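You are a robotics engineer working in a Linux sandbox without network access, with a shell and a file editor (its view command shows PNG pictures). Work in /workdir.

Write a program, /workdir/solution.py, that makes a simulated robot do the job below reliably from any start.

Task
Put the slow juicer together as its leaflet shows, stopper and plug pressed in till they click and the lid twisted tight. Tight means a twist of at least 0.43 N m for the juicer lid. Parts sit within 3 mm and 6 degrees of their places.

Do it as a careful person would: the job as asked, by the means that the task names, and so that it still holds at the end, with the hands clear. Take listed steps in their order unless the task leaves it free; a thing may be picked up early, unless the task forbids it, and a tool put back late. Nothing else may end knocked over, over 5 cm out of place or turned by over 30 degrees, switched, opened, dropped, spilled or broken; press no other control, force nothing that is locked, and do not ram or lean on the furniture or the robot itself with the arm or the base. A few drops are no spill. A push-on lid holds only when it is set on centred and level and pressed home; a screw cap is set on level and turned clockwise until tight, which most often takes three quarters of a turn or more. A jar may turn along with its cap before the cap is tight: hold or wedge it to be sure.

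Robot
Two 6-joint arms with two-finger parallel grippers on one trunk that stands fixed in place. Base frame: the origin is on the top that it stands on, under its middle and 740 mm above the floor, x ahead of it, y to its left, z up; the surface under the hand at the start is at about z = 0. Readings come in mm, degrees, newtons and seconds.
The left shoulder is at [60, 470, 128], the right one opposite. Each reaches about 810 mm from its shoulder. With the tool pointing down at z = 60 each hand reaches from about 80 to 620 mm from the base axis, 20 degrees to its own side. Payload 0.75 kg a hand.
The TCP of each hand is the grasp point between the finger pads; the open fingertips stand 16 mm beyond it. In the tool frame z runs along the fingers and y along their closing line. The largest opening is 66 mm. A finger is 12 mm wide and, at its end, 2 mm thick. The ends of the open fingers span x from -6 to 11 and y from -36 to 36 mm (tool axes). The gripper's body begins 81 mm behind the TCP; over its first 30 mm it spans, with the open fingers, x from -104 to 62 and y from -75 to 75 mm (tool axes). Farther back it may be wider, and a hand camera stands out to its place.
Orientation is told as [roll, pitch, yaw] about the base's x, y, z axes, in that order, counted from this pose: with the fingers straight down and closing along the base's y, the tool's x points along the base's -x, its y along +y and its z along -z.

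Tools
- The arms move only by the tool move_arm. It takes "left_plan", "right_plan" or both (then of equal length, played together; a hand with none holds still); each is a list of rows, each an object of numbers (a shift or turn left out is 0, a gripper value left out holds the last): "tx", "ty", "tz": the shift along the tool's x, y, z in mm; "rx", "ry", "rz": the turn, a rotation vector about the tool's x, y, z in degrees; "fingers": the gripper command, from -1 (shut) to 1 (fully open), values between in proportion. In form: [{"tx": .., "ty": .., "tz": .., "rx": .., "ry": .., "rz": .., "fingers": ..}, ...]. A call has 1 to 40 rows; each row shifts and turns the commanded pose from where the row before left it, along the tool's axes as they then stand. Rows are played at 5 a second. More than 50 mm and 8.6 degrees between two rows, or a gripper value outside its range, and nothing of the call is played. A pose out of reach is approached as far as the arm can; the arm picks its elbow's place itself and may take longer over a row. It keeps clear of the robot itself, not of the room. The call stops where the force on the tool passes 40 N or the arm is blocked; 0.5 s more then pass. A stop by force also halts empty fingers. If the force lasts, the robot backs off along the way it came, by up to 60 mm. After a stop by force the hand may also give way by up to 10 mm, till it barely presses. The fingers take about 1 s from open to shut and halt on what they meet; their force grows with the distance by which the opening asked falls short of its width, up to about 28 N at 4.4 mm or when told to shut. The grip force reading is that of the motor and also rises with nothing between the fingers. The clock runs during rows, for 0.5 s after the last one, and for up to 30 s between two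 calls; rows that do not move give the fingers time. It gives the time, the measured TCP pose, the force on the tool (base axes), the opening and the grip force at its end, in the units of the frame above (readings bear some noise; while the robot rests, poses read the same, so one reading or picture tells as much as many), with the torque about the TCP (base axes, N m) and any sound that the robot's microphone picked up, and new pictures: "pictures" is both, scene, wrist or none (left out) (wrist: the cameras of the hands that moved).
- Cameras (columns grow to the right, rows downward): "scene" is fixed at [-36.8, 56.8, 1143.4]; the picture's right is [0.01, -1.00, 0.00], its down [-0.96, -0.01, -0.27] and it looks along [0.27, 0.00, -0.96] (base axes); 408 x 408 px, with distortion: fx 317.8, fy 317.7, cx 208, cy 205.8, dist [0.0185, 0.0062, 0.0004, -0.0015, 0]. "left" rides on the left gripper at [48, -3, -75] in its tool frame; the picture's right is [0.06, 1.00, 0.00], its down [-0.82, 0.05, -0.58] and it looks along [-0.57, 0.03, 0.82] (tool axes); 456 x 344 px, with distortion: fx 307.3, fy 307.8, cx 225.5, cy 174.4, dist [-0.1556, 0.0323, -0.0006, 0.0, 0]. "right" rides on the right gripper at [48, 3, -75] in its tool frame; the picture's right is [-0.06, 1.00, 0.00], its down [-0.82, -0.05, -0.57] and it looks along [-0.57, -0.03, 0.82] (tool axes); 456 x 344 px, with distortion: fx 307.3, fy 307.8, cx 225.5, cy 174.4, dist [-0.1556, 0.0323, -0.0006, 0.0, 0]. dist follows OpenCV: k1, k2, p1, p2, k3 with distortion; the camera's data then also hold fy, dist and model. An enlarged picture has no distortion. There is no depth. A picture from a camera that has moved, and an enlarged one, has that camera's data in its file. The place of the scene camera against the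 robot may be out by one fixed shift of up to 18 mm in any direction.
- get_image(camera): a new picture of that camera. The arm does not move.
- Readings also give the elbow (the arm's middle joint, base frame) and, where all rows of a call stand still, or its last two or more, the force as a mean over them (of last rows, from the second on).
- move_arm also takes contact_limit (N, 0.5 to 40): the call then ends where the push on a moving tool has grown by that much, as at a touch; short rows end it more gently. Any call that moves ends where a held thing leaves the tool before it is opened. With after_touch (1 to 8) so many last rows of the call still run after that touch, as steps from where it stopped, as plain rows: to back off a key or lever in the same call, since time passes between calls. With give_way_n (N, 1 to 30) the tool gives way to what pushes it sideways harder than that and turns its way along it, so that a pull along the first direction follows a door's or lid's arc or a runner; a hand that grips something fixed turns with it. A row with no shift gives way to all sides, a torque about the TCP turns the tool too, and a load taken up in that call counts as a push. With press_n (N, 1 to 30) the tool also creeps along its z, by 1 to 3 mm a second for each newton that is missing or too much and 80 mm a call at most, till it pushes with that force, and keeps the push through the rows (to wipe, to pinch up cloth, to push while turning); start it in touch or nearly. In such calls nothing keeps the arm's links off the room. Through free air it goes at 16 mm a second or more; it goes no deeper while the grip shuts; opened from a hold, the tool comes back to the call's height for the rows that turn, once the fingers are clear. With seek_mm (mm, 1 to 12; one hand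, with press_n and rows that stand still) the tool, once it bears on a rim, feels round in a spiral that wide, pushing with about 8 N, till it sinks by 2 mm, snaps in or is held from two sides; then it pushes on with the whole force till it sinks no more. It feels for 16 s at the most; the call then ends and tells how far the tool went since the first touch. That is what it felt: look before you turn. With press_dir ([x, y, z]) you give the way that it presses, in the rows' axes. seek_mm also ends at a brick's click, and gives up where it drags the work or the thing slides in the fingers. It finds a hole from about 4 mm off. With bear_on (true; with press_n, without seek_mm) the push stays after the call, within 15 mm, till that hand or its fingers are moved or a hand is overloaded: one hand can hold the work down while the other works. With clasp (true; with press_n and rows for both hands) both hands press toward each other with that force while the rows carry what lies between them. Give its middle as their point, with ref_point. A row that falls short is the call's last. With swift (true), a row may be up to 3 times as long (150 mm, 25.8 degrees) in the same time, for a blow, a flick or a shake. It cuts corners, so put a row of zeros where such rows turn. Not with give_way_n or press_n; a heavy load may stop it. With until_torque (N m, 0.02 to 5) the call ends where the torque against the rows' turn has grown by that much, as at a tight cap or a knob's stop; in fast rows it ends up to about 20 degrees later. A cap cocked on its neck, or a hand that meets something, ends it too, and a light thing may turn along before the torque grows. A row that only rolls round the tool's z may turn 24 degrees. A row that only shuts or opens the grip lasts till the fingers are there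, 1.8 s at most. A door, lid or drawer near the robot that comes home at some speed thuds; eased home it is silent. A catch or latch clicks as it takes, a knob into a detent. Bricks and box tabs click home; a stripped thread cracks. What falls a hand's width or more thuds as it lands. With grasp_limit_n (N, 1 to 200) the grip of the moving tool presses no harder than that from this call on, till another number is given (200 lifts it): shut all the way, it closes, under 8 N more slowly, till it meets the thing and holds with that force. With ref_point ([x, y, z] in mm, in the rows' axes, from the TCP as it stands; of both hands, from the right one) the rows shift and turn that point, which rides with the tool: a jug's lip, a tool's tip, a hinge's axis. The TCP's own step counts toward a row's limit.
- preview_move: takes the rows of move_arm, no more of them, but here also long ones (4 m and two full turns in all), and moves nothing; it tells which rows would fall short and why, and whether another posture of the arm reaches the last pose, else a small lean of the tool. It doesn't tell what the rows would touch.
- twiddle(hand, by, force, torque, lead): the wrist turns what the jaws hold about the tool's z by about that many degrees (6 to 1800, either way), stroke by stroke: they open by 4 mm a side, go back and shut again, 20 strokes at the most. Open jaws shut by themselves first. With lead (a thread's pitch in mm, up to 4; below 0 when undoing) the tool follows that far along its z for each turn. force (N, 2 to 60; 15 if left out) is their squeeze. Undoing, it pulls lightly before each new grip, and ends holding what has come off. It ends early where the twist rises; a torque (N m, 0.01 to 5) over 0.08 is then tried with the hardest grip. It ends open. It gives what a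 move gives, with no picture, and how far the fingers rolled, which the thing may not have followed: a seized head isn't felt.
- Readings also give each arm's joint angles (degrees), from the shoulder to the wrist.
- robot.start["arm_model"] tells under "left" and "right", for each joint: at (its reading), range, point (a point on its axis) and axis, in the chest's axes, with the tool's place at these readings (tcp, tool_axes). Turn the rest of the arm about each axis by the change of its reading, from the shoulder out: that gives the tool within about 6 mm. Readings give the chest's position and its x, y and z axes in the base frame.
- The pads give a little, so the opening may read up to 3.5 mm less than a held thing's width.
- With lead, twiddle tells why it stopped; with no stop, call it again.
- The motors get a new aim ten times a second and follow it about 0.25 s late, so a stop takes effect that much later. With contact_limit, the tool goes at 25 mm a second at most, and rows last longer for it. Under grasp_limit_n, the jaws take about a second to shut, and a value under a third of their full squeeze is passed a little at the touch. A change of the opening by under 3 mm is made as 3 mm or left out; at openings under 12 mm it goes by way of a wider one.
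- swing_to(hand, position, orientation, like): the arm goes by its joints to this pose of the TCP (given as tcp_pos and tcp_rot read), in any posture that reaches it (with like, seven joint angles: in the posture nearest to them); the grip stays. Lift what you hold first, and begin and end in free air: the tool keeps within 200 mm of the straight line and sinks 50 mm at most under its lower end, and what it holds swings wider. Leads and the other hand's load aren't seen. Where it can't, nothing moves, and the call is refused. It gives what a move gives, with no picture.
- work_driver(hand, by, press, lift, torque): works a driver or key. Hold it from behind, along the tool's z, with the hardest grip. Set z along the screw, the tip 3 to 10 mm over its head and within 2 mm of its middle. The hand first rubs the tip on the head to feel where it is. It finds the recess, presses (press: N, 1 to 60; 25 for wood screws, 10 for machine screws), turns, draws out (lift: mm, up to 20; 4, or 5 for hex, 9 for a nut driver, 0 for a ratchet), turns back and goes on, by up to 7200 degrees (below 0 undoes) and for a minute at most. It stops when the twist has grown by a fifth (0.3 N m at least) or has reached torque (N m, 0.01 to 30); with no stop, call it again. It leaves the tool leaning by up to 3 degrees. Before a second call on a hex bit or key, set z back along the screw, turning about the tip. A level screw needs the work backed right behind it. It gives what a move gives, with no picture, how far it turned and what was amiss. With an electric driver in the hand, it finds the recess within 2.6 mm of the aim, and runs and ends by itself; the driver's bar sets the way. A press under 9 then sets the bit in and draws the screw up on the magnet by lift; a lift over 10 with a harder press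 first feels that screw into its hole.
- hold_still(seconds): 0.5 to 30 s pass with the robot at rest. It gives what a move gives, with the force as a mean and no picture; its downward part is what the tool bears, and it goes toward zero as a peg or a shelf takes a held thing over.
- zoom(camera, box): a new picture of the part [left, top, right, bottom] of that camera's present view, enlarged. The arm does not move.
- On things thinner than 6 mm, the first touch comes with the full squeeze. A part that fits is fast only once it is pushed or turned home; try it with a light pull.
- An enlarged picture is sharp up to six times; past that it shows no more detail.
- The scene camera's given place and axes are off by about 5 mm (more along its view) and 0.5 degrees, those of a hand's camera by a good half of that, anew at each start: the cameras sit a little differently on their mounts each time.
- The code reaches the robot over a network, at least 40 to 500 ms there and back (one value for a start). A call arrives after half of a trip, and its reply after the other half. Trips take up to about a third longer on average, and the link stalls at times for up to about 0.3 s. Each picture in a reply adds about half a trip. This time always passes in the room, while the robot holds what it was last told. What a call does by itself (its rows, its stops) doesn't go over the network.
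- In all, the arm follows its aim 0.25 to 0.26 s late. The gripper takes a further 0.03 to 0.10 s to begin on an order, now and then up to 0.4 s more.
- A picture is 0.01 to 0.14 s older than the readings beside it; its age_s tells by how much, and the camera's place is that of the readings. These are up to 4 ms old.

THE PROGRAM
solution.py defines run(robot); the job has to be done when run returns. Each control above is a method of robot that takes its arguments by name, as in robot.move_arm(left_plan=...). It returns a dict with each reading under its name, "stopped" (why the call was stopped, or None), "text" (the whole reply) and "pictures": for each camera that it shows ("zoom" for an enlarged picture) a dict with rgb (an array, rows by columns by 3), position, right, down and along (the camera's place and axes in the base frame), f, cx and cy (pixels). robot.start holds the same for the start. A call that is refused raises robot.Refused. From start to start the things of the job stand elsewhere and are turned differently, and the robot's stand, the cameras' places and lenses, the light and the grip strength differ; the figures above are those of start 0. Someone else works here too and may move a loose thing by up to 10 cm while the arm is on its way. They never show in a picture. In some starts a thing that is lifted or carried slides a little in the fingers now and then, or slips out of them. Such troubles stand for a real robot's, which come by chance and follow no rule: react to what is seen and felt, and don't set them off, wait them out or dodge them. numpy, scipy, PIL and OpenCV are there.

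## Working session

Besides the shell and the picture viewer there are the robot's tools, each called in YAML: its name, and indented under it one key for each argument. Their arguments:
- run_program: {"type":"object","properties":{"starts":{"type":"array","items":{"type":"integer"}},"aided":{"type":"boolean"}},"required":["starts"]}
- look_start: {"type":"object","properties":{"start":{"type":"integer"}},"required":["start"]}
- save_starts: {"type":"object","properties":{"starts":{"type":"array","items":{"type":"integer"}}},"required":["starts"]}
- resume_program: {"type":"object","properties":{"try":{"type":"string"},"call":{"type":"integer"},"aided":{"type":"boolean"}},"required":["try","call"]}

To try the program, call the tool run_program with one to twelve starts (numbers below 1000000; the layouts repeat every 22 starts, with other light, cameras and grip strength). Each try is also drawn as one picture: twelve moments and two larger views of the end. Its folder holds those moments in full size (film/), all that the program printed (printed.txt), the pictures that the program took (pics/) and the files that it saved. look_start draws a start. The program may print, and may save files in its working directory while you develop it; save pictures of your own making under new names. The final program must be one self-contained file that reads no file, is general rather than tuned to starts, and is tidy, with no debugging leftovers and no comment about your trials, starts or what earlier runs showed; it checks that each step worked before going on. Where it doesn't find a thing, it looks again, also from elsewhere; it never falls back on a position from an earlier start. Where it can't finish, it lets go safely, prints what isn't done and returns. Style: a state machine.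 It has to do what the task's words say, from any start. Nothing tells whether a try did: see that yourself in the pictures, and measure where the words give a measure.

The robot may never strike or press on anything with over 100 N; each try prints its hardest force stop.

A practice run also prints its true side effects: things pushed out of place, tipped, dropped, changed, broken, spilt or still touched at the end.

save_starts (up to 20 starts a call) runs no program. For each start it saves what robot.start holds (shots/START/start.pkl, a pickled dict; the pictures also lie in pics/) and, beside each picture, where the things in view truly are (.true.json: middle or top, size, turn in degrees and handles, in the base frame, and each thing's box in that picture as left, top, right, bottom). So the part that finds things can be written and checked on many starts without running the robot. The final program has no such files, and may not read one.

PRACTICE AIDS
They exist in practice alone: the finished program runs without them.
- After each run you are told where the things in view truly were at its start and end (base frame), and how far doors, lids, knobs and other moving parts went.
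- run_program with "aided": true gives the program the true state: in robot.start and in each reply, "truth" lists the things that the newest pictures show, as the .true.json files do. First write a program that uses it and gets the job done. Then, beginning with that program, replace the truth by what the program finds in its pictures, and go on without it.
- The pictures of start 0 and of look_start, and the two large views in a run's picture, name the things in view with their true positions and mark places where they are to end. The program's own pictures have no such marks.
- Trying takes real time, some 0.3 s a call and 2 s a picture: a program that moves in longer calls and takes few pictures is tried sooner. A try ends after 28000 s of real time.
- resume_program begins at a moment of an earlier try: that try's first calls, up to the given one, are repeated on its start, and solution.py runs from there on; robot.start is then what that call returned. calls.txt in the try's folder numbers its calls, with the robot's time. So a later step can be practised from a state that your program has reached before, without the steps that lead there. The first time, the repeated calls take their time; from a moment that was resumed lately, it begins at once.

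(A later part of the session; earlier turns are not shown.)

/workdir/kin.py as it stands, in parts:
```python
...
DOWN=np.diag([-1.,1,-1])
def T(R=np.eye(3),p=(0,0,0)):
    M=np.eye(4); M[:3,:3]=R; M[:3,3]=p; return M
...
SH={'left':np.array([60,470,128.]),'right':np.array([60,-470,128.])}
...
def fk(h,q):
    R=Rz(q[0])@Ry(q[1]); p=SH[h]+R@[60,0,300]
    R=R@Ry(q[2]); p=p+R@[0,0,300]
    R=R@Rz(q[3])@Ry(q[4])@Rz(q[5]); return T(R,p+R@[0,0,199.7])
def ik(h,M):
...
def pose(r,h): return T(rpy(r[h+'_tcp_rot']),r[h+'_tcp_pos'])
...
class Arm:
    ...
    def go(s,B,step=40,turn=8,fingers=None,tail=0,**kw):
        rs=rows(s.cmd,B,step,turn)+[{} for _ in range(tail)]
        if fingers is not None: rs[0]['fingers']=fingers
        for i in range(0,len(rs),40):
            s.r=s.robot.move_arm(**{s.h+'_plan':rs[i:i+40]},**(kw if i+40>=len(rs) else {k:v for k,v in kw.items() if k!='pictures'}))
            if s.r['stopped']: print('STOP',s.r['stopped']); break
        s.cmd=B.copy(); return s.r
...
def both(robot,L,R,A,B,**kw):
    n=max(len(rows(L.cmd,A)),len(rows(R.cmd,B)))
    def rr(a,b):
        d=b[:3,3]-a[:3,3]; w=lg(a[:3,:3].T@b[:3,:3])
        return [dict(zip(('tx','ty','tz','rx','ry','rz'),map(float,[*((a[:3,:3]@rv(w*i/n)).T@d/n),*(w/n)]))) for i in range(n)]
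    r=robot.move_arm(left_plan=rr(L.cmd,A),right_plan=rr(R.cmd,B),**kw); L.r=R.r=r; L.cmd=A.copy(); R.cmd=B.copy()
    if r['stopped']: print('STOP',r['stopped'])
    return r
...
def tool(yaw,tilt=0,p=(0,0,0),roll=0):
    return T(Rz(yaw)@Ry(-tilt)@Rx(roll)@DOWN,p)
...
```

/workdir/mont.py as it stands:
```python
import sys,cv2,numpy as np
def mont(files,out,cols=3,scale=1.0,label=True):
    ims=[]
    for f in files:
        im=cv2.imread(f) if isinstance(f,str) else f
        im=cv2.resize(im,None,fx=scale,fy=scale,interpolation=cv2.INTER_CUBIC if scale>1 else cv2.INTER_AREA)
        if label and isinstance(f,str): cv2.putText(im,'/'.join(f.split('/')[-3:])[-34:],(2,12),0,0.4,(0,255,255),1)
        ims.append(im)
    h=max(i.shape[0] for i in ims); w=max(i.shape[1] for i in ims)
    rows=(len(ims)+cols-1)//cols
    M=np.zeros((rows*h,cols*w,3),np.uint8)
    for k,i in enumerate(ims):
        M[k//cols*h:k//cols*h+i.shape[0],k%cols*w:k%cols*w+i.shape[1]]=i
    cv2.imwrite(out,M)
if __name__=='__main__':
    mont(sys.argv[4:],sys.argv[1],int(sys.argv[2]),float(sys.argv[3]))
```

```bash
cd /workdir; cat src/a_maths.py src/b_shapes.py
```

```text
"""Assembles the slow juicer in the order of its leaflet.

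The scene camera finds the parts, the hand cameras calibrate both arms on the
juicer's base, and a state machine then picks, seats and checks one part after
the other. Lengths are in mm and angles in degrees; a pose is a 4x4 matrix.
"""
import math
from dataclasses import dataclass, field

import cv2
import numpy as np
from scipy.optimize import least_squares
from scipy.spatial.transform import Rotation

# ---------------------------------------------------------------- poses

UP = np.array([0.0, 0.0, 1.0])
TOOL_DOWN = np.diag([-1.0, 1.0, -1.0, 1.0])


def shift(x=0.0, y=0.0, z=0.0):
    pose = np.eye(4)
    pose[:3, 3] = x, y, z
    return pose


def spin(axis, angle):
    """A turn about the x, y or z axis (0, 1 or 2)."""
    c, s = math.cos(math.radians(angle)), math.sin(math.radians(angle))
    i, j = (axis + 1) % 3, (axis + 2) % 3
    pose = np.eye(4)
    pose[i, i], pose[i, j], pose[j, i], pose[j, j] = c, -s, s, c
    return pose


def screw(step):
    """The pose of a shift (first three values) and a rotation vector (last three)."""
    pose = shift(*step[:3])
    pose[:3, :3] = cv2.Rodrigues(np.radians(np.asarray(step[3:], float)))[0]
    return pose


def unscrew(pose):
    return np.r_[pose[:3, 3], Rotation.from_matrix(pose[:3, :3]).as_rotvec(degrees=True)]


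def inverse(pose):
    back = np.eye(4)
    back[:3, :3] = pose[:3, :3].T
    back[:3, 3] = -back[:3, :3] @ pose[:3, 3]
    return back


def apply(pose, points):
    return np.asarray(points, float) @ pose[:3, :3].T + pose[:3, 3]


def norm(vectors):
    return np.linalg.norm(vectors, axis=-1)


def unit(vectors):
    return vectors / (norm(vectors)[..., None] + 1e-12)


def wrap(angle):
    return (angle + 180.0) % 360.0 - 180.0


def bearing(vector):
    return math.degrees(math.atan2(vector[1], vector[0]))


def tilt(pose):
    return math.degrees(math.acos(min(1.0, max(-1.0, pose[2, 2]))))


def standing(x, y, z=0.0, yaw=0.0):
    return shift(x, y, z) @ spin(2, yaw)


def levelled(pose):
    """The pose after the least turn that makes its z axis upright."""
    axis = np.cross(pose[:3, 2], UP)
    level = screw(np.r_[0, 0, 0, unit(axis) * tilt(pose)]) @ pose
    level[:3, 3] = pose[:3, 3]
    return level


def between(first, last, share):
    pose = first @ screw(np.r_[0, 0, 0, unscrew(inverse(first) @ last)[3:] * share])
    pose[:3, 3] = first[:3, 3] + share * (last[:3, 3] - first[:3, 3])
    return pose


# ---------------------------------------------------------------- shapes

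def circle(radius, z, x=0.0, angles=None):
    """Points and tangents of a level circle."""
    if angles is None:
        angles = np.linspace(0, 360, int(np.clip(radius * 3.2, 40, 110)), endpoint=False)
    c, s = np.cos(np.radians(angles)), np.sin(np.radians(angles))
    return np.c_[x + radius * c, radius * s, z + 0 * c], np.c_[-s, c, 0 * c]


def line(first, last):
    """Points and tangents of a straight edge."""
    first, last = np.array(first, float), np.array(last, float)
    count = max(3, int(norm(last - first) / 3))
    points = first + np.linspace(0.1, 0.9, count)[:, None] * (last - first)
    return points, np.tile(unit(last - first), (count, 1))


class Shape:
    """A turned part: its sections in (radius, height) and the edges that show in a picture."""

    GRID = 0.25

    def __init__(self, sections, rims, curves=(), clear=False):
        corners = np.concatenate(sections)
        self.radius, self.height = corners.max(axis=0)
        self.bound = math.hypot(self.radius, self.height / 2)
        self.sections, self.clear = sections, clear
        self.keyed = bool(curves)
        body = np.zeros((int(self.height / self.GRID) + 5, int(self.radius / self.GRID) + 5), np.uint8)
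        for section in sections:
            cv2.fillPoly(body, [np.round(np.array(section) / self.GRID + [0, 2]).astype(np.int32)], 1)
        self.body = cv2.erode(body, np.ones((3, 3))) > 0
        edges = [circle(*rim) for rim in rims] + list(curves)
        self.points, self.tangents = (np.concatenate(column) for column in zip(*edges))
        self.skin = self.spread_over_faces(sections)

    @staticmethod
    def spread_over_faces(sections, count=160):
        """Points spread evenly over the surface, where its colour is read."""
        spots = np.concatenate([np.linspace(a, b, 2 + int(2 * math.dist(a, b)))[1:-1]
                                for section in sections
                                for a, b in zip(section, section[1:] + section[:1])])
        area = np.cumsum(spots[:, 0])
        radius, z = spots[np.searchsorted(area, (np.arange(count) + 0.5) / count * area[-1])].T
        angle = 2.39996 * np.arange(count)
        return np.c_[radius * np.cos(angle), radius * np.sin(angle), z]

    def solid(self, points):
        rows, columns = self.body.shape
        row = np.clip(points[..., 2] / self.GRID + 2.5, 0, rows - 1).astype(int)
        radius = np.hypot(points[..., 0], points[..., 1])
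        return self.body[row, np.minimum(radius / self.GRID + 0.5, columns - 1).astype(int)]

    def blocks(self, points):
        """Which of these points, in the part's frame, stop a line of sight."""
        return self.solid(points) & (not self.clear)

    def gap(self, points):
        """How far these points are from the part's envelope."""
        return cylinder_gap(points, self.radius, 0, self.height)


def cylinder_gap(points, radius, bottom, top):
    side = np.hypot(points[..., 0], points[..., 1]) - radius
    end = np.maximum(points[..., 2] - top, bottom - points[..., 2])
    return np.hypot(np.maximum(side, 0), np.maximum(end, 0)) + np.minimum(np.maximum(side, end), 0)


def box_gap(points, low, high):
    out = np.maximum(np.array(low, float) - points, points - np.array(high, float))
    return norm(np.maximum(out, 0)) + np.minimum(out.max(axis=-1), 0)


class Base(Shape):
    """The motor base. Its x axis points to the pulp side."""

    TRAY, DECK, ARCS, SHAFT, RING_X = 11.0, 104.0, 112.7, 138.0, 132.0
    OVAL = np.array([86.5, 66.7])

    def __init__(self):
        arc = np.r_[np.arange(21, 165, 3.0), np.arange(198, 340, 3.0)]
        curves = [circle(r, z, 0, arc) for r in (58.7, 64) for z in (self.DECK - 0.3, self.ARCS)]
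        for x in (-self.RING_X, self.RING_X):
            curves += [circle(r, z, x, np.arange(0, 360, 5.0)) for r, z in ((39.1, 15.3), (36.5, 15.3), (36.5, 11.5))]
        points, tangents = circle(1, self.TRAY, 0, np.arange(0, 360, 4.0))
        curves.append((points * [*self.OVAL, 1], unit(tangents * [*self.OVAL, 1])))
        super().__init__([[(58.7, 103), (64, 103), (64, self.ARCS), (58.7, self.ARCS)]], (), curves)
        self.skin = np.concatenate([circle(r, self.DECK + 0.5, 0, np.arange(0, 360, 30.0))[0] for r in (25, 45)])
        self.radius, self.height, self.bound = 180.0, self.SHAFT, 195.0

    def blocks(self, points):
        z = points[..., 2]
        motor = (norm(points[..., :2] / (self.OVAL - 0.3)) < 1) & (z < self.DECK - 0.8) & (z > self.TRAY)
        radius = np.hypot(np.abs(points[..., 0]) - self.RING_X, points[..., 1])
        rings = (np.abs(radius - 37.8) < 1.1) & (z < 15) & (z > self.TRAY)
        shaft = (norm(points[..., :2]) < 6) & (z < self.SHAFT) & (z > self.TRAY)
        return motor | rings | shaft | (self.solid(points) & (np.abs(points[..., 1]) > 15))

    def gap(self, points):
        core = points.copy()
        core[..., 0] -= np.clip(core[..., 0], -20, 20)
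        return np.minimum.reduce([cylinder_gap(core, 67, 0, self.DECK),
                                  cylinder_gap(points, 64, 0, self.ARCS),
                                  cylinder_gap(points, 7, 0, self.SHAFT),
                                  box_gap(points, (-180, -72, 0), (180, 72, 14))])


class Drum(Shape):
    """The clear drum with its two black spouts. Its x axis points to the pulp side."""

    JUICE_X, PULP_X, SOCKET, FLOOR = -78.0, 80.0, 22.0, 5.0

    def __init__(self):
        curves = [circle(r, self.SOCKET, x) for x, radii in ((self.JUICE_X, (7.5, 11.25)), (self.PULP_X, (11.5, 15.25)))
                  for r in radii]
        self.spouts = (((-118, -11, 0), (-58, 11, 14)), ((58, -17, 0), (118, 17, 14)))
        for side, half in ((-1, 11), (1, 17)):
            for z in (1.5, 12.5):
                curves += [line((side * 92, y, z), (side * 116, y, z)) for y in (-half, half)]
                curves.append(line((side * 118, 2 - half, z), (side * 118, half - 2, z)))
        super().__init__([[(7.5, 0), (58, 0), (58, 50), (54.2, 50), (54.2, 5), (7.5, 5)]],
                         [(58, 50), (54.2, 50), (58, 0), (54.2, 5), (7.5, 5)], curves, clear=True)
        self.bound = 122.0

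    def blocks(self, points):
        return np.minimum(*(box_gap(points, *spout) for spout in self.spouts)) < -0.6

    def gap(self, points):
        return np.minimum.reduce([super().gap(points)] + [box_gap(points, low, np.add(high, (0, 0, 8)))
                                                          for low, high in self.spouts])


def bung(head, stem):
    return Shape([[(0, 0), (stem, 0), (stem, 9), (head, 9), (head, 20), (head - 2, 22), (0, 22)]],
                 [(head - 2, 22), (head, 20), (head, 9), (stem, 0)])


CUP = Shape([[(0, 0), (33, 0), (36, 70), (32.9, 70), (30.3, 3), (0, 3)]],
            [(36, 70), (32.9, 70), (33, 0), (30.3, 3)])
SHAPES = {
    "base": Base(),
    "pulp cup": CUP,
    "juice cup": CUP,
    "sieve": Shape([[(0, 0), (26, 0), (31.5, 14.5), (37, 14.5), (37, 24), (30.25, 24), (27.25, 21),
                     (27.25, 13.5), (23, 4), (0, 4)]],
                   [(37, 24), (37, 14.5), (27.25, 21), (27.25, 13.5), (23, 4)]),
    "drum": Drum(),
    "stopper": bung(10, 6.8),
    "plug": bung(14, 10.8),
    "seal": Shape([[(6.5, 0), (10.5, 0), (12, 1.5), (12, 7.5), (10.5, 9), (6.5, 9)]],
                  [(6.5, 9), (12, 7.5), (12, 1.5), (6.5, 0)]),
    "cage": Shape([[(43, 0), (52.5, 0), (52.5, 8), (43, 8)], [(43, 45.5), (47.5, 45.5), (47.5, 55), (43, 55)]],
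                  [(47.5, 55), (43, 55), (47.5, 45.5), (43, 45.5), (52.5, 8), (43, 8), (52.5, 0), (43, 0)]),
    "strainer": Shape([[(12.6, 0), (28.8, 0), (28.8, 5), (27.6, 5), (38.5, 55), (41.5, 55), (41.5, 65), (37, 65),
                        (37, 55), (26, 5), (12.6, 5)]],
                      [(41.5, 65), (37, 65), (41.5, 55), (37, 55), (28.8, 0), (12.6, 5)]),
    "auger": Shape([[(0, 0), (19, 0), (24, 46), (6.75, 56), (6.75, 68), (0, 69)]],
                   [(6.75, 68), (6.75, 56), (24, 46), (19, 0)]),
    "lid": Shape([[(58.7, 0), (63.5, 0), (63.5, 10), (62.5, 10), (62.5, 36), (21.7, 36), (21.7, 91.5), (18, 91.5),
                   (18, 31.5), (54, 31.5), (54, 10), (58.7, 10)]],
                 [(62.6, 36), (62.6, 10), (63.4, 0), (21.7, 91.2), (18, 91.2), (21.7, 36), (18, 36)], clear=True),
    "hopper": Shape([[(22.5, 0), (26, 0), (26, 12), (48, 24), (48, 35), (43.5, 35), (43.5, 25), (17.7, 15),
                      (17.7, 12), (22.5, 12)]],
                    [(48, 35), (43.5, 35), (48, 24), (43.5, 25), (17.7, 15)]),
    "pusher": Shape([[(0, 0), (16.8, 0), (16.8, 46), (22, 46), (22, 50), (12, 50), (12.3, 77), (10, 80), (0, 80)]],
                    [(10, 80), (12.3, 77), (22, 50), (12, 50), (16.8, 0)]),
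}


class Fingers:
    """Both fingers in the tool frame, a little enlarged, as they hide things from the hand's camera."""

    height, bound = 0.0, 95.0

    def __init__(self, opening):
        self.half = opening / 2

    def blocks(self, points):
        depth = 16 - points[..., 2]
        out = np.abs(points[..., 1]) - self.half
        thick = np.interp(depth, (0, 16, 31, 43, 56), (1.5, 8, 17, 22, 26))
        wide = np.interp(depth, (0, 45, 58), (6, 20, 28))
        return ((depth > -2) & (depth < 75) & (out > 0.1 * depth - 2.5) & (out < thick + 3)
                & (np.abs(points[..., 0] - 2.5) < wide + 2))
```

```bash
cd /workdir; cat src/c_vision.py; cat dbg.py t_col.py
```

```text
# ---------------------------------------------------------------- pictures

def camera_pose(shot):
    pose = shift(*shot["position"])
    left, _, right = np.linalg.svd(np.array([shot["right"], shot["down"], shot["along"]], float).T)
    pose[:3, :3] = left @ right
    return pose


class Picture:
    """A camera picture with the camera's pose, its edges by direction and its colours."""

    BINS = 12

    def __init__(self, shot, pose=None, blockers=()):
        self.rgb = shot["rgb"]
        self.pose = camera_pose(shot) if pose is None else pose
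        self.focal = np.array([shot["f"], shot.get("fy") or shot["f"]], float)
        self.centre = np.array([shot["cx"], shot["cy"]], float)
        self.lens = shot.get("dist")
        self.size = np.array(self.rgb.shape[1::-1])
        self.blockers = list(blockers)
        self.plain = cv2.GaussianBlur(self.rgb.astype(np.float32) / 255, (0, 0), 0.9)
        self.linear = cv2.GaussianBlur((self.rgb.astype(np.float32) / 255) ** 2, (0, 0), 0.8)
        self.edge_distance = self.find_edges()

    def find_edges(self):
        """For each direction, how far every pixel is from an edge that runs this way."""
        soft = cv2.GaussianBlur(np.sqrt(self.plain + 0.03), (0, 0), 0.7)
        dx, dy = cv2.Sobel(soft, -1, 1, 0), cv2.Sobel(soft, -1, 0, 1)
        xx, xy, yy = (dx * dx).sum(2), (dx * dy).sum(2), (dy * dy).sum(2)
        angle = 0.5 * np.arctan2(2 * xy, xx - yy)
        size = 1000 * np.sqrt((xx + yy + np.hypot(xx - yy, 2 * xy)) / 2)
        floor = float(np.clip(1.8 * np.median(size), 35, 70))
        edges = cv2.Canny((size * np.cos(angle)).astype(np.int16), (size * np.sin(angle)).astype(np.int16),
                          floor, 1.7 * floor, L2gradient=True) > 0
        maps = []
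        for k in range(self.BINS):
            along = np.abs((angle / np.pi * self.BINS - k + self.BINS / 2) % self.BINS - self.BINS / 2) < 1.1
            maps.append(cv2.distanceTransform((~(edges & along)).astype(np.uint8), cv2.DIST_L2, 3))
        return np.minimum(np.array(maps), 60).astype(np.float16)

    def project(self, points):
        local = (np.asarray(points, float) - self.pose[:3, 3]) @ self.pose[:3, :3]
        flat = np.clip(local[..., :2] / np.maximum(local[..., 2:], 1e-3), -1.6, 1.6)
        if self.lens is not None:
            k1, k2, p1, p2, k3 = self.lens
            x, y, rr = flat[..., 0], flat[..., 1], (flat ** 2).sum(-1)
            gain = 1 + rr * (k1 + rr * (k2 + rr * k3))
            flat = np.stack([x * gain + 2 * p1 * x * y + p2 * (rr + 2 * x * x),
                             y * gain + 2 * p2 * x * y + p1 * (rr + 2 * y * y)], -1)
        return flat * self.focal + self.centre

    def normals(self, points, tangents):
        along = unit(self.project(points + 0.1 * tangents) - self.project(points))
        return np.c_[along[:, 1], -along[:, 0]]

    def scale(self, point):
        """Pixels per mm at this point."""
        return self.focal[0] / max(norm(point - self.pose[:3, 3]), 1.0)

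    def holds(self, points, margin=4):
        pixels = self.project(points)
        return ((pixels > margin) & (pixels < self.size - 1 - margin)).all(-1)

    def sees(self, points, blockers):
        """Which points lie in the picture with nothing known between them and the camera."""
        seen = self.holds(points)
        rays = self.pose[:3, 3] - points
        length, rays = norm(rays), unit(rays)
        for shape, pose in [*blockers, *self.blockers]:
            middle = apply(pose, (0, 0, shape.height / 2)) - points
            nearest = (middle * rays).sum(1)
            near = seen & (norm(middle - nearest[:, None] * rays) < shape.bound) & (nearest > -shape.bound)
            if near.any():
                steps = np.maximum(nearest[near] - shape.bound, 0.8)[:, None] + np.arange(0, 2 * shape.bound, 1.5)
                back = inverse(pose)
                path = apply(back, points[near])[:, None] + steps[..., None] * (rays[near] @ back[:3, :3].T)[:, None]
                seen[near] = ~(shape.blocks(path) & (steps < length[near, None] - 15)).any(1)
        return seen

    def index(self, pixels):
        column, row = np.moveaxis(np.clip(pixels + 0.5, 0, self.size - 1).astype(np.int32), -1, 0)
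        return row, column

    def nearness(self, pixels, normals, tolerance):
        """From 1 on an edge of the right direction down to 0 far from any."""
        bins = np.round(np.arctan2(normals[:, 1], normals[:, 0]) / np.pi * self.BINS).astype(int) % self.BINS
        distance = self.edge_distance[(bins, *self.index(pixels))].astype(np.float32)
        return 1 / (1 + (distance / tolerance) ** 2)

    def edge_offsets(self, pixels, normals, reach):
        """The way along each normal to the best edge within reach, and whether there is one."""
        steps = np.arange(-reach - 1, reach + 1.01, 0.5)
        spots = (pixels[:, None] + steps[:, None] * normals[:, None]).astype(np.float32)
        profile = cv2.remap(self.linear, spots, None, cv2.INTER_LINEAR, borderMode=cv2.BORDER_REPLICATE)
        slope, steps = norm(profile[:, 2:] - profile[:, :-2]), steps[1:-1]
        contrast = slope / (profile[:, 1:-1].mean(2) + 0.01) ** 0.75
        peaks = np.zeros_like(slope)
        peaks[:, 1:-1] = contrast[:, 1:-1] * ((slope[:, 1:-1] >= slope[:, 2:]) & (slope[:, 1:-1] > slope[:, :-2]))
        best = np.clip(np.argmax(np.sqrt(peaks) * np.exp(-(steps / reach) ** 2), 1), 1, len(steps) - 2)
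        each = np.arange(len(pixels))
        before, top, after = (slope[each, best + k] for k in (-1, 0, 1))
        fine = np.clip(0.25 * (before - after) / (before - 2 * top + after - 1e-9), -0.25, 0.25)
        return steps[best] + fine, peaks[each, best] > 0.035


@dataclass
class Fit:
    pose: np.ndarray
    support: float = 0.0
    seen: float = 0.0
    merit: float = -1.0
    information: np.ndarray = None


def moved(pose, frame, step):
    return frame @ screw(step) @ inverse(frame) @ pose


def pixel_rates(picture, points, frame):
    """Pixels of the points, and how they change with each shift and turn in this frame."""
    pixels = picture.project(points)
    moves = [np.broadcast_to(frame[:3, k], points.shape) for k in range(3)]
    moves += [np.radians(np.cross(frame[:3, k], points - frame[:3, 3])) for k in range(3)]
    return pixels, np.array([(picture.project(points + 0.01 * move) - pixels) / 0.01 for move in moves])


def outline(picture, shape, pose, blockers):
    """The shape's edge points and tangents that show in the picture, in the shape's frame."""
    seen = picture.sees(apply(pose, shape.points), [(shape, pose), *blockers])
    return shape.points[seen], shape.tangents[seen]


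def refine(pictures, shape, guess, frame, spread, step, blockers):
    """Least squares on the nearest edges, starting from a step away from the guess."""
    loose = 1 / np.maximum(spread, 1e-3) ** 2
    step = step.copy()
    for reach in (3.5, 2.5, 2, 1.5, 1.5):
        pose = moved(guess, frame, step)
        if reach > 2:
            outlines = [outline(picture, shape, pose, blockers) for picture in pictures]
        information, pull, hits = np.zeros((6, 6)), np.zeros(6), []
        for picture, (points, tangents) in zip(pictures, outlines):
            if len(points) < 8:
                continue
            points = apply(pose, points)
            normals = picture.normals(points, tangents @ pose[:3, :3].T)
            pixels, rates = pixel_rates(picture, points, frame @ shift(*step[:3]))
            offsets, found = picture.edge_offsets(pixels, normals, reach)
            rates = (rates * normals).sum(2)
            noise = math.hypot(0.3, 0.12 * picture.scale(points.mean(0)))
            weight = found / (1 + (offsets / max(noise, reach / 3.5)) ** 2) / noise ** 2 / 4
            information += (rates * weight) @ rates.T
            pull += (rates * weight) @ offsets
            hits.append(picture.nearness(pixels, normals, 1.0 + noise))
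        if not hits:
            return Fit(guess)
        step += np.linalg.solve(information + np.diag(loose), pull - loose * step)
    hits = np.concatenate(hits)
    merit = hits.mean() * len(hits) / (len(hits) + 15) - 0.004 * (loose * step ** 2).sum()
    return Fit(moved(guess, frame, step), float(np.mean(hits > 0.5)), len(hits) / len(shape.points), merit, information)


def fit(pictures, shape, guess, spread, frame=None, blockers=(), tries=3):
    """The pose near the guess that best explains the pictures' edges.

    spread is the guess's uncertainty: three shifts and three turns in frame (the guess's own if left out).
    """
    frame = guess if frame is None else frame
    spread = np.array(spread, float)
    random = np.random.default_rng(0)
    views = []
    for picture in pictures:
        points, tangents = outline(picture, shape, guess, blockers)
        if len(points) >= 8:
            every = 1 + len(points) // 130
            points = apply(guess, points[::every])
            views.append((picture, picture.normals(points, tangents[::every] @ guess[:3, :3].T),
                          *pixel_rates(picture, points, frame)))
    if not views:
        return Fit(guess)
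    across = np.concatenate([(rates * normals).sum(2) for _, normals, _, rates in views], 1)
    metric = across @ across.T / across.shape[1]

    def scores(steps, tolerance):
        near = [picture.nearness(pixels + np.tensordot(steps, rates, 1), normals, tolerance)
                for picture, normals, pixels, rates in views]
        return np.concatenate(near, 1).mean(1) - 0.004 * ((steps / np.maximum(spread, 1e-3)) ** 2).sum(1)

    def apart(steps, step):
        return np.sqrt((((steps - step) @ metric) * (steps - step)).sum(-1))

    width = math.sqrt(np.diag(metric) @ spread ** 2)
    steps = random.normal(size=(6000, 6)) * spread * 1.2
    steps[0] = 0
    tolerance = max(1.5, width / 7)
    while True:
        ranked, leaders = steps[np.argsort(-scores(steps, tolerance))[:600]], []
        while len(ranked) and len(leaders) < (12 if tolerance > 1.5 else tries):
            leaders.append(ranked[0])
            ranked = ranked[apart(ranked, ranked[0]) > 1.2 * tolerance]
        if tolerance <= 1.5:
            break
        scatter = np.linalg.inv(metric / (0.8 * tolerance) ** 2 + np.diag(2 / np.maximum(spread, 1e-4) ** 2))
        jitter = random.normal(size=(200, 6)) @ np.linalg.cholesky(scatter).T
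        steps = (np.array(leaders)[:, None] + jitter).reshape(-1, 6)
        tolerance = max(1.5, tolerance * 0.6)
    return max((refine(pictures, shape, guess, frame, spread, step, blockers) for step in leaders),
               key=lambda found: found.merit)


from main import *
import pickle,glob
from mont import mont
np.set_printoptions(suppress=True,precision=2,linewidth=200)
FULL={'base':'juicer base','pulp cup':'pulp cup','juice cup':'juice cup','sieve':'foam sieve','drum':'juicer drum','stopper':'drip stopper','plug':'pulp plug','seal':'shaft seal','cage':'wiper cage','strainer':'juice strainer','auger':'juicer auger','lid':'juicer lid','hopper':'feed hopper','pusher':'food pusher'}
def tpose(t): return standing(t['centre'][0],t['centre'][1],0,t['yaw'])
def draw(pic,items,blockers=(),k=2,edges=False,text=''):
    im=(255*(pic.rgb[...,::-1]/255.)**.75).astype(np.uint8)
    if edges: im[pic.edge_distance.min(0)==0]=(255,128,0)
    im=cv2.resize(im,None,fx=k,fy=k)
    for shape,pose,col in items:
        P,_=outline(pic,shape,pose,blockers)
        if len(P):
            for u in pic.project(apply(pose,P)): cv2.circle(im,(int(round((u[0]+.5)*k-.5)),int(round((u[1]+.5)*k-.5))),1,col,-1)
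    cv2.putText(im,text,(3,im.shape[0]-6),0,.28*k,(0,255,255),1)
    return im
from dbg import *
import time
cams=pickle.load(open('tmp/scams.pkl','rb')); R={n:[] for n in FULL}; W=[]; t0=time.time()
for s in range(12):
    d=pickle.load(open(f'runs/004_start{s}/survey.pkl','rb'))
    def feat(pic,P):
        c=np.log(pic.plain[pic.index(pic.project(P))]+.03); return np.c_[c[:,0]-c[:,1],c[:,2]-c[:,1],c.mean(1)]
    pic=Picture(d['scene'],cams[s]); G=np.stack(np.meshgrid(np.arange(50,520,10),np.arange(-450,350,10),[0]),-1).reshape(-1,3); w=np.median(feat(pic,G[pic.holds(G)]),0); W.append(w)
    for n,f in FULL.items():
        pic=Picture(d['z'][f],cams[s]); g=tpose(d['truth'][f]); sh=SHAPES[n]
        o=fit([pic],sh,g@shift(6,-5,0),[8,8,0,0,0,3 if sh.keyed else 0])
        P=apply(g,sh.skin); P=P[pic.sees(P,[(sh,g)])]; F=feat(pic,P)-[0,0,w[2]]
        R[n].append(np.r_[np.median(F,0),1.48*np.median(abs(F-np.median(F,0)),0),norm(o.pose[:3,3]-g[:3,3]),o.support])
print(time.time()-t0,'wood',np.mean(W,0),np.std(W,0))
for n in R: a=np.array(R[n]); print('%10s'%n,np.median(a[:,:3],0),a[:,:3].std(0),np.median(a[:,3:6],0),'err',np.sort(a[:,6])[[6,10,11]],'sup',np.sort(a[:,7])[[0,1,6]])
```

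View /workdir/start0/pics/000_scene.png

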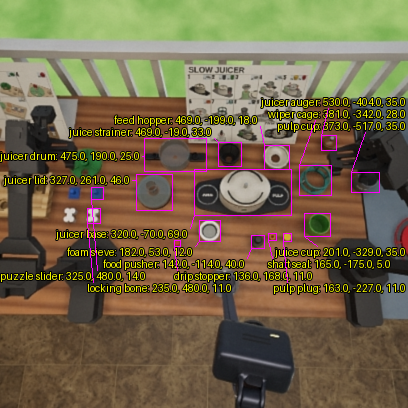

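```bash
cd /workdir; cat kin.py; cat cal3.py; cat solution.py; python -c "
import pickle,numpy as np
for s in range(12):
    d=pickle.load(open(f'runs/004_start{s}/survey.pkl','rb'))
    sc=d['scene']
    print(s,np.round(sc['position']),round(sc['f']),sc['rgb'].shape,np.round(sc['along'],2),[ (t['rgb'].shape, round(t['f'])) for t in d['tiles']][:2])
print(d.keys()); print(d['truth'])
"
```

```text
import numpy as np, cv2, pickle, math
from scipy.spatial.transform import Rotation as Rot
def Rx(a): c,s=math.cos(math.radians(a)),math.sin(math.radians(a)); return np.array([[1,0,0],[0,c,-s],[0,s,c]])
def Ry(a): c,s=math.cos(math.radians(a)),math.sin(math.radians(a)); return np.array([[c,0,s],[0,1,0],[-s,0,c]])
def Rz(a): c,s=math.cos(math.radians(a)),math.sin(math.radians(a)); return np.array([[c,-s,0],[s,c,0],[0,0,1]])
def rv(v): return Rot.from_rotvec(np.asarray(v,float),degrees=True).as_matrix()
def lg(R): return Rot.from_matrix(R).as_rotvec(degrees=True)
DOWN=np.diag([-1.,1,-1])
def T(R=np.eye(3),p=(0,0,0)):
    M=np.eye(4); M[:3,:3]=R; M[:3,3]=p; return M
def inv(M): return T(M[:3,:3].T,-M[:3,:3].T@M[:3,3])
def rpy(r): return Rz(r[2])@Ry(r[1])@Rx(r[0])@DOWN
def to_rpy(R): return Rot.from_matrix(R@DOWN).as_euler('xyz',degrees=True)
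SH={'left':np.array([60,470,128.]),'right':np.array([60,-470,128.])}
SG={'left':np.array([-1,1,1,-1,1,-1.]),'right':np.ones(6)}
def q6(r,h): q=r[h+'_joint angles']; return np.array([q[0],q[1],q[3],q[4],q[5],q[6]])*SG[h]
def fk(h,q):
    R=Rz(q[0])@Ry(q[1]); p=SH[h]+R@[60,0,300]
    R=R@Ry(q[2]); p=p+R@[0,0,300]
    R=R@Rz(q[3])@Ry(q[4])@Rz(q[5]); return T(R,p+R@[0,0,199.7])
def ik(h,M):
    w=M[:3,3]-199.7*M[:3,2]-SH[h]
    a=math.degrees(math.atan2(w[1],w[0])); r=math.hypot(w[0],w[1]); d=np.linalg.norm(w); L=math.hypot(60,300)
    c=(L*L+d*d-9e4)/(2*L*d)
    if abs(c)>1: return None
    q1=math.degrees(math.atan2(r,w[2])-math.acos(c)-math.atan2(60,300))
    e=Ry(q1)@[60,0,300]; q2=math.degrees(math.atan2(r-e[0],w[2]-e[2]))-q1
    W=(Rz(a)@Ry(q1+q2)).T@M[:3,:3]
    return np.array([a,q1,q2,math.degrees(math.atan2(W[1,2],W[0,2])),math.degrees(math.acos(W[2,2])),math.degrees(math.atan2(W[2,1],-W[2,0]))])
def pose(r,h): return T(rpy(r[h+'_tcp_rot']),r[h+'_tcp_pos'])
def rows(A,B,step=40,turn=8):
    d=B[:3,3]-A[:3,3]; w=lg(A[:3,:3].T@B[:3,:3])
    n=max(1,math.ceil(max(np.linalg.norm(d)/step,np.linalg.norm(w)/turn)))
    out=[]
    for i in range(n):
        t=(A[:3,:3]@rv(w*i/n)).T@d/n
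        out.append(dict(zip(('tx','ty','tz','rx','ry','rz'),map(float,[*t,*(w/n)]))))
    return out
class Arm:
    def __init__(s,robot,h):
        s.robot=robot; s.h=h; s.r=robot.start; s.cmd=pose(s.r,h)
    def now(s): return pose(s.r,s.h)
    def go(s,B,step=40,turn=8,fingers=None,tail=0,**kw):
        rs=rows(s.cmd,B,step,turn)+[{} for _ in range(tail)]
        if fingers is not None: rs[0]['fingers']=fingers
        for i in range(0,len(rs),40):
            s.r=s.robot.move_arm(**{s.h+'_plan':rs[i:i+40]},**(kw if i+40>=len(rs) else {k:v for k,v in kw.items() if k!='pictures'}))
            if s.r['stopped']: print('STOP',s.r['stopped']); break
        s.cmd=B.copy(); return s.r
    def show(s,tag=''):
        N=s.now(); qc=ik(s.h,s.cmd)
        print(tag,'t',s.r['time_s'],'cmd',s.cmd[:3,3].round(1),'err',(N[:3,3]-s.cmd[:3,3]).round(1),lg(N[:3,:3]@s.cmd[:3,:3].T).round(1),'dq',None if qc is None else (q6(s.r,s.h)-qc).round(1),'F',s.r[s.h+'_force'],s.r[s.h+'_wrist_torque'],s.r[s.h+'_opening'])
def camT(p): return T(np.array([p['right'],p['down'],p['along']],float).T,p['position'])
def proj(p,X,C=None):
    C=camT(p) if C is None else C
    Y=(np.asarray(X,float)-C[:3,3])@C[:3,:3]; x=Y[...,0]/Y[...,2]; y=Y[...,1]/Y[...,2]
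    if p.get('dist') is not None:
        k1,k2,p1,p2,k3=p['dist']; r=x*x+y*y; g=1+k1*r+k2*r*r+k3*r**3
        x,y=x*g+2*p1*x*y+p2*(r+2*x*x),y*g+p1*(r+2*y*y)+2*p2*x*y
    return np.stack([p['f']*x+p['cx'],p.get('fy',p['f'])*y+p['cy']],-1)
def both(robot,L,R,A,B,**kw):
    n=max(len(rows(L.cmd,A)),len(rows(R.cmd,B)))
    def rr(a,b):
        d=b[:3,3]-a[:3,3]; w=lg(a[:3,:3].T@b[:3,:3])
        return [dict(zip(('tx','ty','tz','rx','ry','rz'),map(float,[*((a[:3,:3]@rv(w*i/n)).T@d/n),*(w/n)]))) for i in range(n)]
    r=robot.move_arm(left_plan=rr(L.cmd,A),right_plan=rr(R.cmd,B),**kw); L.r=R.r=r; L.cmd=A.copy(); R.cmd=B.copy()
    if r['stopped']: print('STOP',r['stopped'])
    return r
def park(robot,L,R):
    A=L.cmd.copy(); B=R.cmd.copy(); A[2,3]=max(A[2,3],300); B[2,3]=max(B[2,3],300)
    both(robot,L,R,A,B)
    both(robot,L,R,T(DOWN,[300,470,340]),T(DOWN,[300,-470,340]))
    return both(robot,L,R,T(Rz(60)@DOWN,[180,678,340]),T(Rz(-60)@DOWN,[180,-678,340]))
CAM={'left':T(rv([-28.07,-26.44,83.62]),[47.7,-3,-74.8]),'right':T(rv([-26.86,-28.53,90.2]),[47.7,3,-75.05])}
def tool(yaw,tilt=0,p=(0,0,0),roll=0):
    return T(Rz(yaw)@Ry(-tilt)@Rx(roll)@DOWN,p)
def aim(h,X,yaw,tilt,dist,roll=0):
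    M=tool(yaw,tilt,roll=roll); C=M@CAM[h]; M[:3,3]=np.array(X)-dist*C[:3,2]-C[:3,3]; return M
def az(h,X): return math.degrees(math.atan2(X[1]-SH[h][1],X[0]-SH[h][0]))
def ok(h,M):
    q=ik(h,M)
    return q is not None and -100<q[1]<68 and 12<q[2]<170 and abs(q[3])<80 and 8<q[4]<124 and abs(q[5])<170
from edge import *
recs=pickle.load(open('tmp/recs2.pkl','rb'))
def frames(h,q):
    F=[]; M=T(Rz(q[0]),SH[h]); F.append(M); M=M@T(Ry(q[1])); F.append(M); M=M@T(Ry(q[2]),[60,0,300]); F.append(M); M=M@T(Rz(q[3]),[0,0,300]); F.append(M)
    M=M@T(Ry(q[4])); F.append(M); M=M@T(Rz(q[5])); F.append(M); F.append(M@T(p=[0,0,199.7])); return F
AX=[2,1,1,2,1,2]
def twist(F,o,w): return np.r_[np.cross(np.radians(w),F[-1][:3,3]-o),w]
def feats(h,q,r,cmd):
    F=frames(h,q); J=[twist(F,F[j][:3,3],F[j][:3,AX[j]]) for j in range(6)]; out={}
    ms=[(1,.8,[20,0,200]),(2,.32,[0,0,100]),(3,.41,[0,0,-50]),(4,.12,[0,0,40]),(5,.65,[-10,0,110])]
    tq=[sum(m*9.81e-3*np.cross(xf(F[k],np.array(c,float))-F[j][:3,3],[0,0,-1])@F[j][:3,AX[j]] for k,m,c in ms if k>=j) for j in range(6)]
    for j in range(6): out['o%d'%j]=J[j]
    for j in range(1,6): out['g%d'%j]=J[j]*tq[j]
    for j in range(1,6): out['b%d'%j]=J[j]*np.tanh(tq[j]/.1)
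    for j in range(6): out['s%d'%j]=J[j]*(q[j]-[0,30,60,0,80,0][j])/100
    for j in range(6): out['h%d'%j]=J[j]*np.sin(np.radians(q[j])); out['k%d'%j]=J[j]*np.cos(np.radians(q[j]))
    qc=ik(h,cmd)
    for j in range(6): out['d%d'%j]=J[j]*(np.clip((qc[j]-q[j])/.3,-1,1))
    C=F[-1]@CAM[h]
    for k in range(3):
        out['ct%d'%k]=np.r_[C[:3,k],0,0,0]; out['cr%d'%k]=twist(F,C[:3,3],C[:3,k]); out['wt%d'%k]=np.eye(6)[k]; out['wr%d'%k]=twist(F,SH[h],np.eye(3)[k])
    out['l1']=np.r_[F[1][:3,2],0,0,0]; out['l2']=np.r_[F[2][:3,2],0,0,0]
    for j in (1,2,3,4): out['x%d'%j]=twist(F,F[j][:3,3],F[j][:3,0])
    return out
def run(groups,verbose=False):
  for f in sorted({x['f'] for x in recs}):
    for h in ('right','left'):
        X=[x for x in recs if x['f']==f and x['h']==h and ik(h,pose(x['r'],h)) is not None]; X=[x for i,x in enumerate(X) if not(10<i<22 or 37<i<49)]; A=[];y=[]
        for x in X:
            q=q6(x['r'],h); N=pose(x['r'],h); Tt=x['B']@x['C']@inv(camT(x['p']))@N; ft=feats(h,q,x['r'],x['cmd']); ks=[k for k in ft if k.rstrip('012345') in groups]
            A.append(np.array([ft[k] for k in ks]).T); y.append(np.r_[Tt[:3,3]-N[:3,3],lg(Tt[:3,:3]@N[:3,:3].T)])
        A=np.array(A); y=np.array(y); w=np.array([1,1,1,4,4,4.])*np.ones((len(y),1))
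        for it in range(4):
            Aw=(A*w[...,None]).reshape(-1,len(ks)); c=np.linalg.solve(Aw.T@Aw+.02*np.eye(len(ks)),Aw.T@(y*w).ravel()); e=y-A@c; w=np.array([1,1,1,4,4,4.])/np.sqrt(1+(np.linalg.norm(e*[1,1,1,4,4,4],axis=1,keepdims=True)/2)**2)
        print(' ',f[-14:-8],h,1.48*np.median(abs(e),0),' '.join('%s %.2f'%z for z in zip(ks,c)) if verbose else '')
if __name__=='__main__':
  B=['o','ct','cr','wt','wr']
  for g in ([],['g'],['b'],['s'],['g','b'],['g','s'],['g','h','k'],['g','d'],['g','l','x']):
    print(g); run(B+g)
  run(B+['g','b','d'],True)
import sys; sys.path.insert(0,'/workdir')
from kin import *
np.set_printoptions(suppress=True,precision=2,linewidth=200)
def run(robot):
    out=[]
    for h,M in (('right',tool(50,0,[320,-90,200])),('left',tool(-60,25,[320,-50,200]))):
        A=Arm(robot,h); home=T(DOWN,[300,470 if h=='left' else -470,300]); A.go(home); U=M.copy(); U[2,3]+=40; A.go(U)
        r=robot.swing_to(hand=h,position=[float(v) for v in M[:3,3]],orientation=[float(v) for v in to_rpy(M[:3,:3])]); A.r=r; A.cmd=M.copy(); A.show('swing')
        q=ik(h,M); out.append((h,'swing',q,r))
        for k in [0,.4,.8,1.2,1.6,2,2,1.6,1.2,.8,.4,0,-.4,-.8,-1.2,-1.6,-1.6,-1.6,-1.2,-.8,-.4,0,.4,.8,1.2,4,4,4,0,0,0]:
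            r=A.go(fk(h,q+k)); out.append((h,k,q+k,r))
        for st in (4,-4):
          for per in (1,2):
            A.go(fk(h,q+st)); rs=[]; c=A.cmd
            for a in np.array([-1.5,1.2,-.95,.75,-.6,.45,-.3,.15,0])*np.sign(st):
                B=fk(h,q+a*np.array([.7,1,1,1,1,1])); rs+=rows(c,B,45,8.5)+[{}]*(per-1); c=B
            A.r=r=robot.move_arm(**{h+'_plan':rs}); A.cmd=c; A.show('dither')
        A.go(home)
    pickle.dump(out,open('fr.pkl','wb'))
0 [ -37.   57. 1143.] 318 (408, 408, 3) [ 0.27  0.   -0.96] [((408, 408, 3), 1253), ((408, 408, 3), 1169)]
1 [-142.  538.  929.] 460 (408, 408, 3) [ 0.36 -0.56 -0.75] [((408, 408, 3), 1371), ((408, 408, 3), 1166)]
2 [  -4. -182. 1164.] 429 (408, 408, 3) [ 0.28  0.04 -0.96] [((408, 408, 3), 1197), ((408, 408, 3), 1180)]
3 [ -88.  244. 1499.] 551 (408, 408, 3) [ 0.27 -0.22 -0.94] [((408, 408, 3), 1661), ((408, 408, 3), 1562)]
4 [ -87.  803. 1060.] 551 (408, 408, 3) [ 0.22 -0.66 -0.71] [((408, 408, 3), 1640), ((408, 408, 3), 1414)]
5 [-213. -127. 1464.] 495 (408, 408, 3) [ 0.27  0.06 -0.96] [((408, 408, 3), 1546), ((408, 408, 3), 1523)]
6 [  -7.  316. 1143.] 509 (408, 408, 3) [ 0.27 -0.33 -0.91] [((408, 408, 3), 1367), ((408, 408, 3), 1224)]
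7 [  30. -163. 1170.] 393 (408, 408, 3) [ 0.2   0.01 -0.98] [((408, 408, 3), 1200), ((408, 408, 3), 1178)]
8 [  70.  236. 1130.] 452 (408, 408, 3) [ 0.15 -0.3  -0.94] [((408, 408, 3), 1304), ((408, 408, 3), 1176)]
9 [ -67. -245. 1491.] 426 (408, 408, 3) [ 0.25  0.12 -0.96] [((408, 408, 3), 1524), ((408, 408, 3), 1524)]
10 [-137. -250. 1152.] 403 (408, 408, 3) [ 0.3   0.09 -0.95] [((408, 408, 3), 1206), ((408, 408, 3), 1208)]
11 [-135. -177. 1482.] 455 (408, 408, 3) [ 0.25  0.09 -0.96] [((408, 408, 3), 1537), ((408, 408, 3), 1523)]
dict_keys(['scene', 'truth', 'z', 'tiles'])
{'juicer base': {'name': 'juicer base', 'centre': [316.0, -68.0, 69.0], 'size': [360.0, 150.0, 138.0], 'yaw': -88.0, 'tilt': 0, 'foot_top_z': [0.0, 138.0]}, 'juice cup': {'name': 'juice cup', 'centre': [201.0, -364.0, 35.0], 'size': [72.0, 72.0, 70.0], 'yaw': -13.0, 'tilt': 0, 'foot_top_z': [0.0, 70.0]}, 'pulp cup': {'name': 'pulp cup', 'centre': [205.0, -494.0, 35.0], 'size': [72.0, 72.0, 70.0], 'yaw': -75.0, 'tilt': 0, 'foot_top_z': [0.0, 70.0]}, 'foam sieve': {'name': 'foam sieve', 'centre': [139.0, -177.0, 12.0], 'size': [74.0, 74.0, 24.0], 'yaw': 162.0, 'tilt': 0, 'foot_top_z': [0.0, 24.0]}, 'juicer drum': {'name': 'juicer drum', 'centre': [475.0, 190.0, 25.0], 'size': [236.0, 116.0, 50.0], 'yaw': -90.0, 'tilt': 0, 'foot_top_z': [0.0, 50.0]}, 'shaft seal': {'name': 'shaft seal', 'centre': [146.0, -57.0, 5.0], 'size': [24.0, 23.0, 9.0], 'yaw': -68.0, 'tilt': 0, 'foot_top_z': [0.0, 9.0]}, 'wiper cage': {'name': 'wiper cage', 'centre': [386.0, -331.0, 28.0], 'size': [105.0, 105.0, 55.0], 'yaw': -106.0, 'tilt': 0, 'foot_top_z': [0.0, 55.0]}, 'juice strainer': {'name': 'juice strainer', 'centre': [650.0, -369.0, 33.0], 'size': [83.0, 83.0, 65.0], 'yaw': 115.0, 'tilt': 0, 'foot_top_z': [0.0, 65.0]}, 'juicer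 auger': {'name': 'juicer auger', 'centre': [389.0, -454.0, 35.0], 'size': [58.0, 58.0, 69.0], 'yaw': 111.0, 'tilt': 0, 'foot_top_z': [0.0, 69.0]}, 'feed hopper': {'name': 'feed hopper', 'centre': [475.0, -200.0, 18.0], 'size': [96.0, 96.0, 35.0], 'yaw': -90.0, 'tilt': 0, 'foot_top_z': [0.0, 35.0]}, 'food pusher': {'name': 'food pusher', 'centre': [142.0, 31.0, 40.0], 'size': [44.0, 44.0, 80.0], 'yaw': 45.0, 'tilt': 0, 'foot_top_z': [0.0, 80.0]}, 'drip stopper': {'name': 'drip stopper', 'centre': [471.0, -40.0, 11.0], 'size': [20.0, 20.0, 22.0], 'yaw': -68.0, 'tilt': 0, 'foot_top_z': [0.0, 22.0]}, 'pulp plug': {'name': 'pulp plug', 'centre': [284.0, -353.0, 11.0], 'size': [28.0, 28.0, 22.0], 'yaw': -167.0, 'tilt': 0, 'foot_top_z': [0.0, 22.0]}, 'juicer lid': {'name': 'juicer lid', 'centre': [149.0, 243.0, 46.0], 'size': [127.0, 127.0, 92.0], 'yaw': 113.0, 'tilt': 0, 'foot_top_z': [0.0, 92.0]}, 'feeder cover': {'name': 'feeder cover', 'centre': [150.0, -715.0, 15.0], 'size': [206.0, 206.0, 30.0], 'yaw': -90.0, 'tilt': 0, 'foot_top_z': [0.0, 30.0]}, 'locking bone': {'name': 'locking bone', 'centre': [235.0, 565.0, 11.0], 'size': [39.0, 51.0, 22.0], 'yaw': -90.0, 'tilt': 0, 'foot_top_z': [0.0, 22.0]}}
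```

```bash
cd /workdir; cat > solution.py <<'EOF'
import sys; sys.path.insert(0,'/workdir')
from kin import *
np.set_printoptions(suppress=True,precision=2,linewidth=200)
def run(robot):
    out=[]; rng=np.random.default_rng(1)
    A={h:Arm(robot,h) for h in SH}
    both(robot,A['left'],A['right'],*[T(a.cmd[:3,:3],[*a.cmd[:2,3],330]) for a in A.values()])
    both(robot,A['left'],A['right'],T(DOWN,[300,470,330]),T(DOWN,[300,-470,330]))
    for h in SH:
        a=A[h]; s=1 if h=='right' else -1
        for r_,z,t in ((150,200,0),(250,200,0),(350,200,0),(450,200,0),(540,200,0),(600,250,25),(400,330,10)):
            az_=s*45; M=tool(az_,t,SH[h]*[1,1,0]+[r_*math.cos(math.radians(az_)),r_*math.sin(math.radians(az_)),z+30])
            q=ik(h,M)
            if q is None: print('no',r_); continue
            a.go(M); 
            big=np.array([1.5,3.5,2.5,2,2,2])
            for k,step in ((1,40),(-1,40),(1,6),(-1,6)):
                sg=np.array([1,1,-1,1,1,1])*k
                a.go(fk(h,q-sg*big)); r=a.go(M,step=step,turn=step/5,tail=1); q1=ik(h,pose(r,h)); 
                r=a.go(M,tail=4); q2=ik(h,pose(r,h)); out.append((h,q,sg,step,q1,q2))
        a.go(T(DOWN,[300,-s*470,330]))
    pickle.dump(out,open('fr.pkl','wb'))
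EOF
```

```text
(no output)
```

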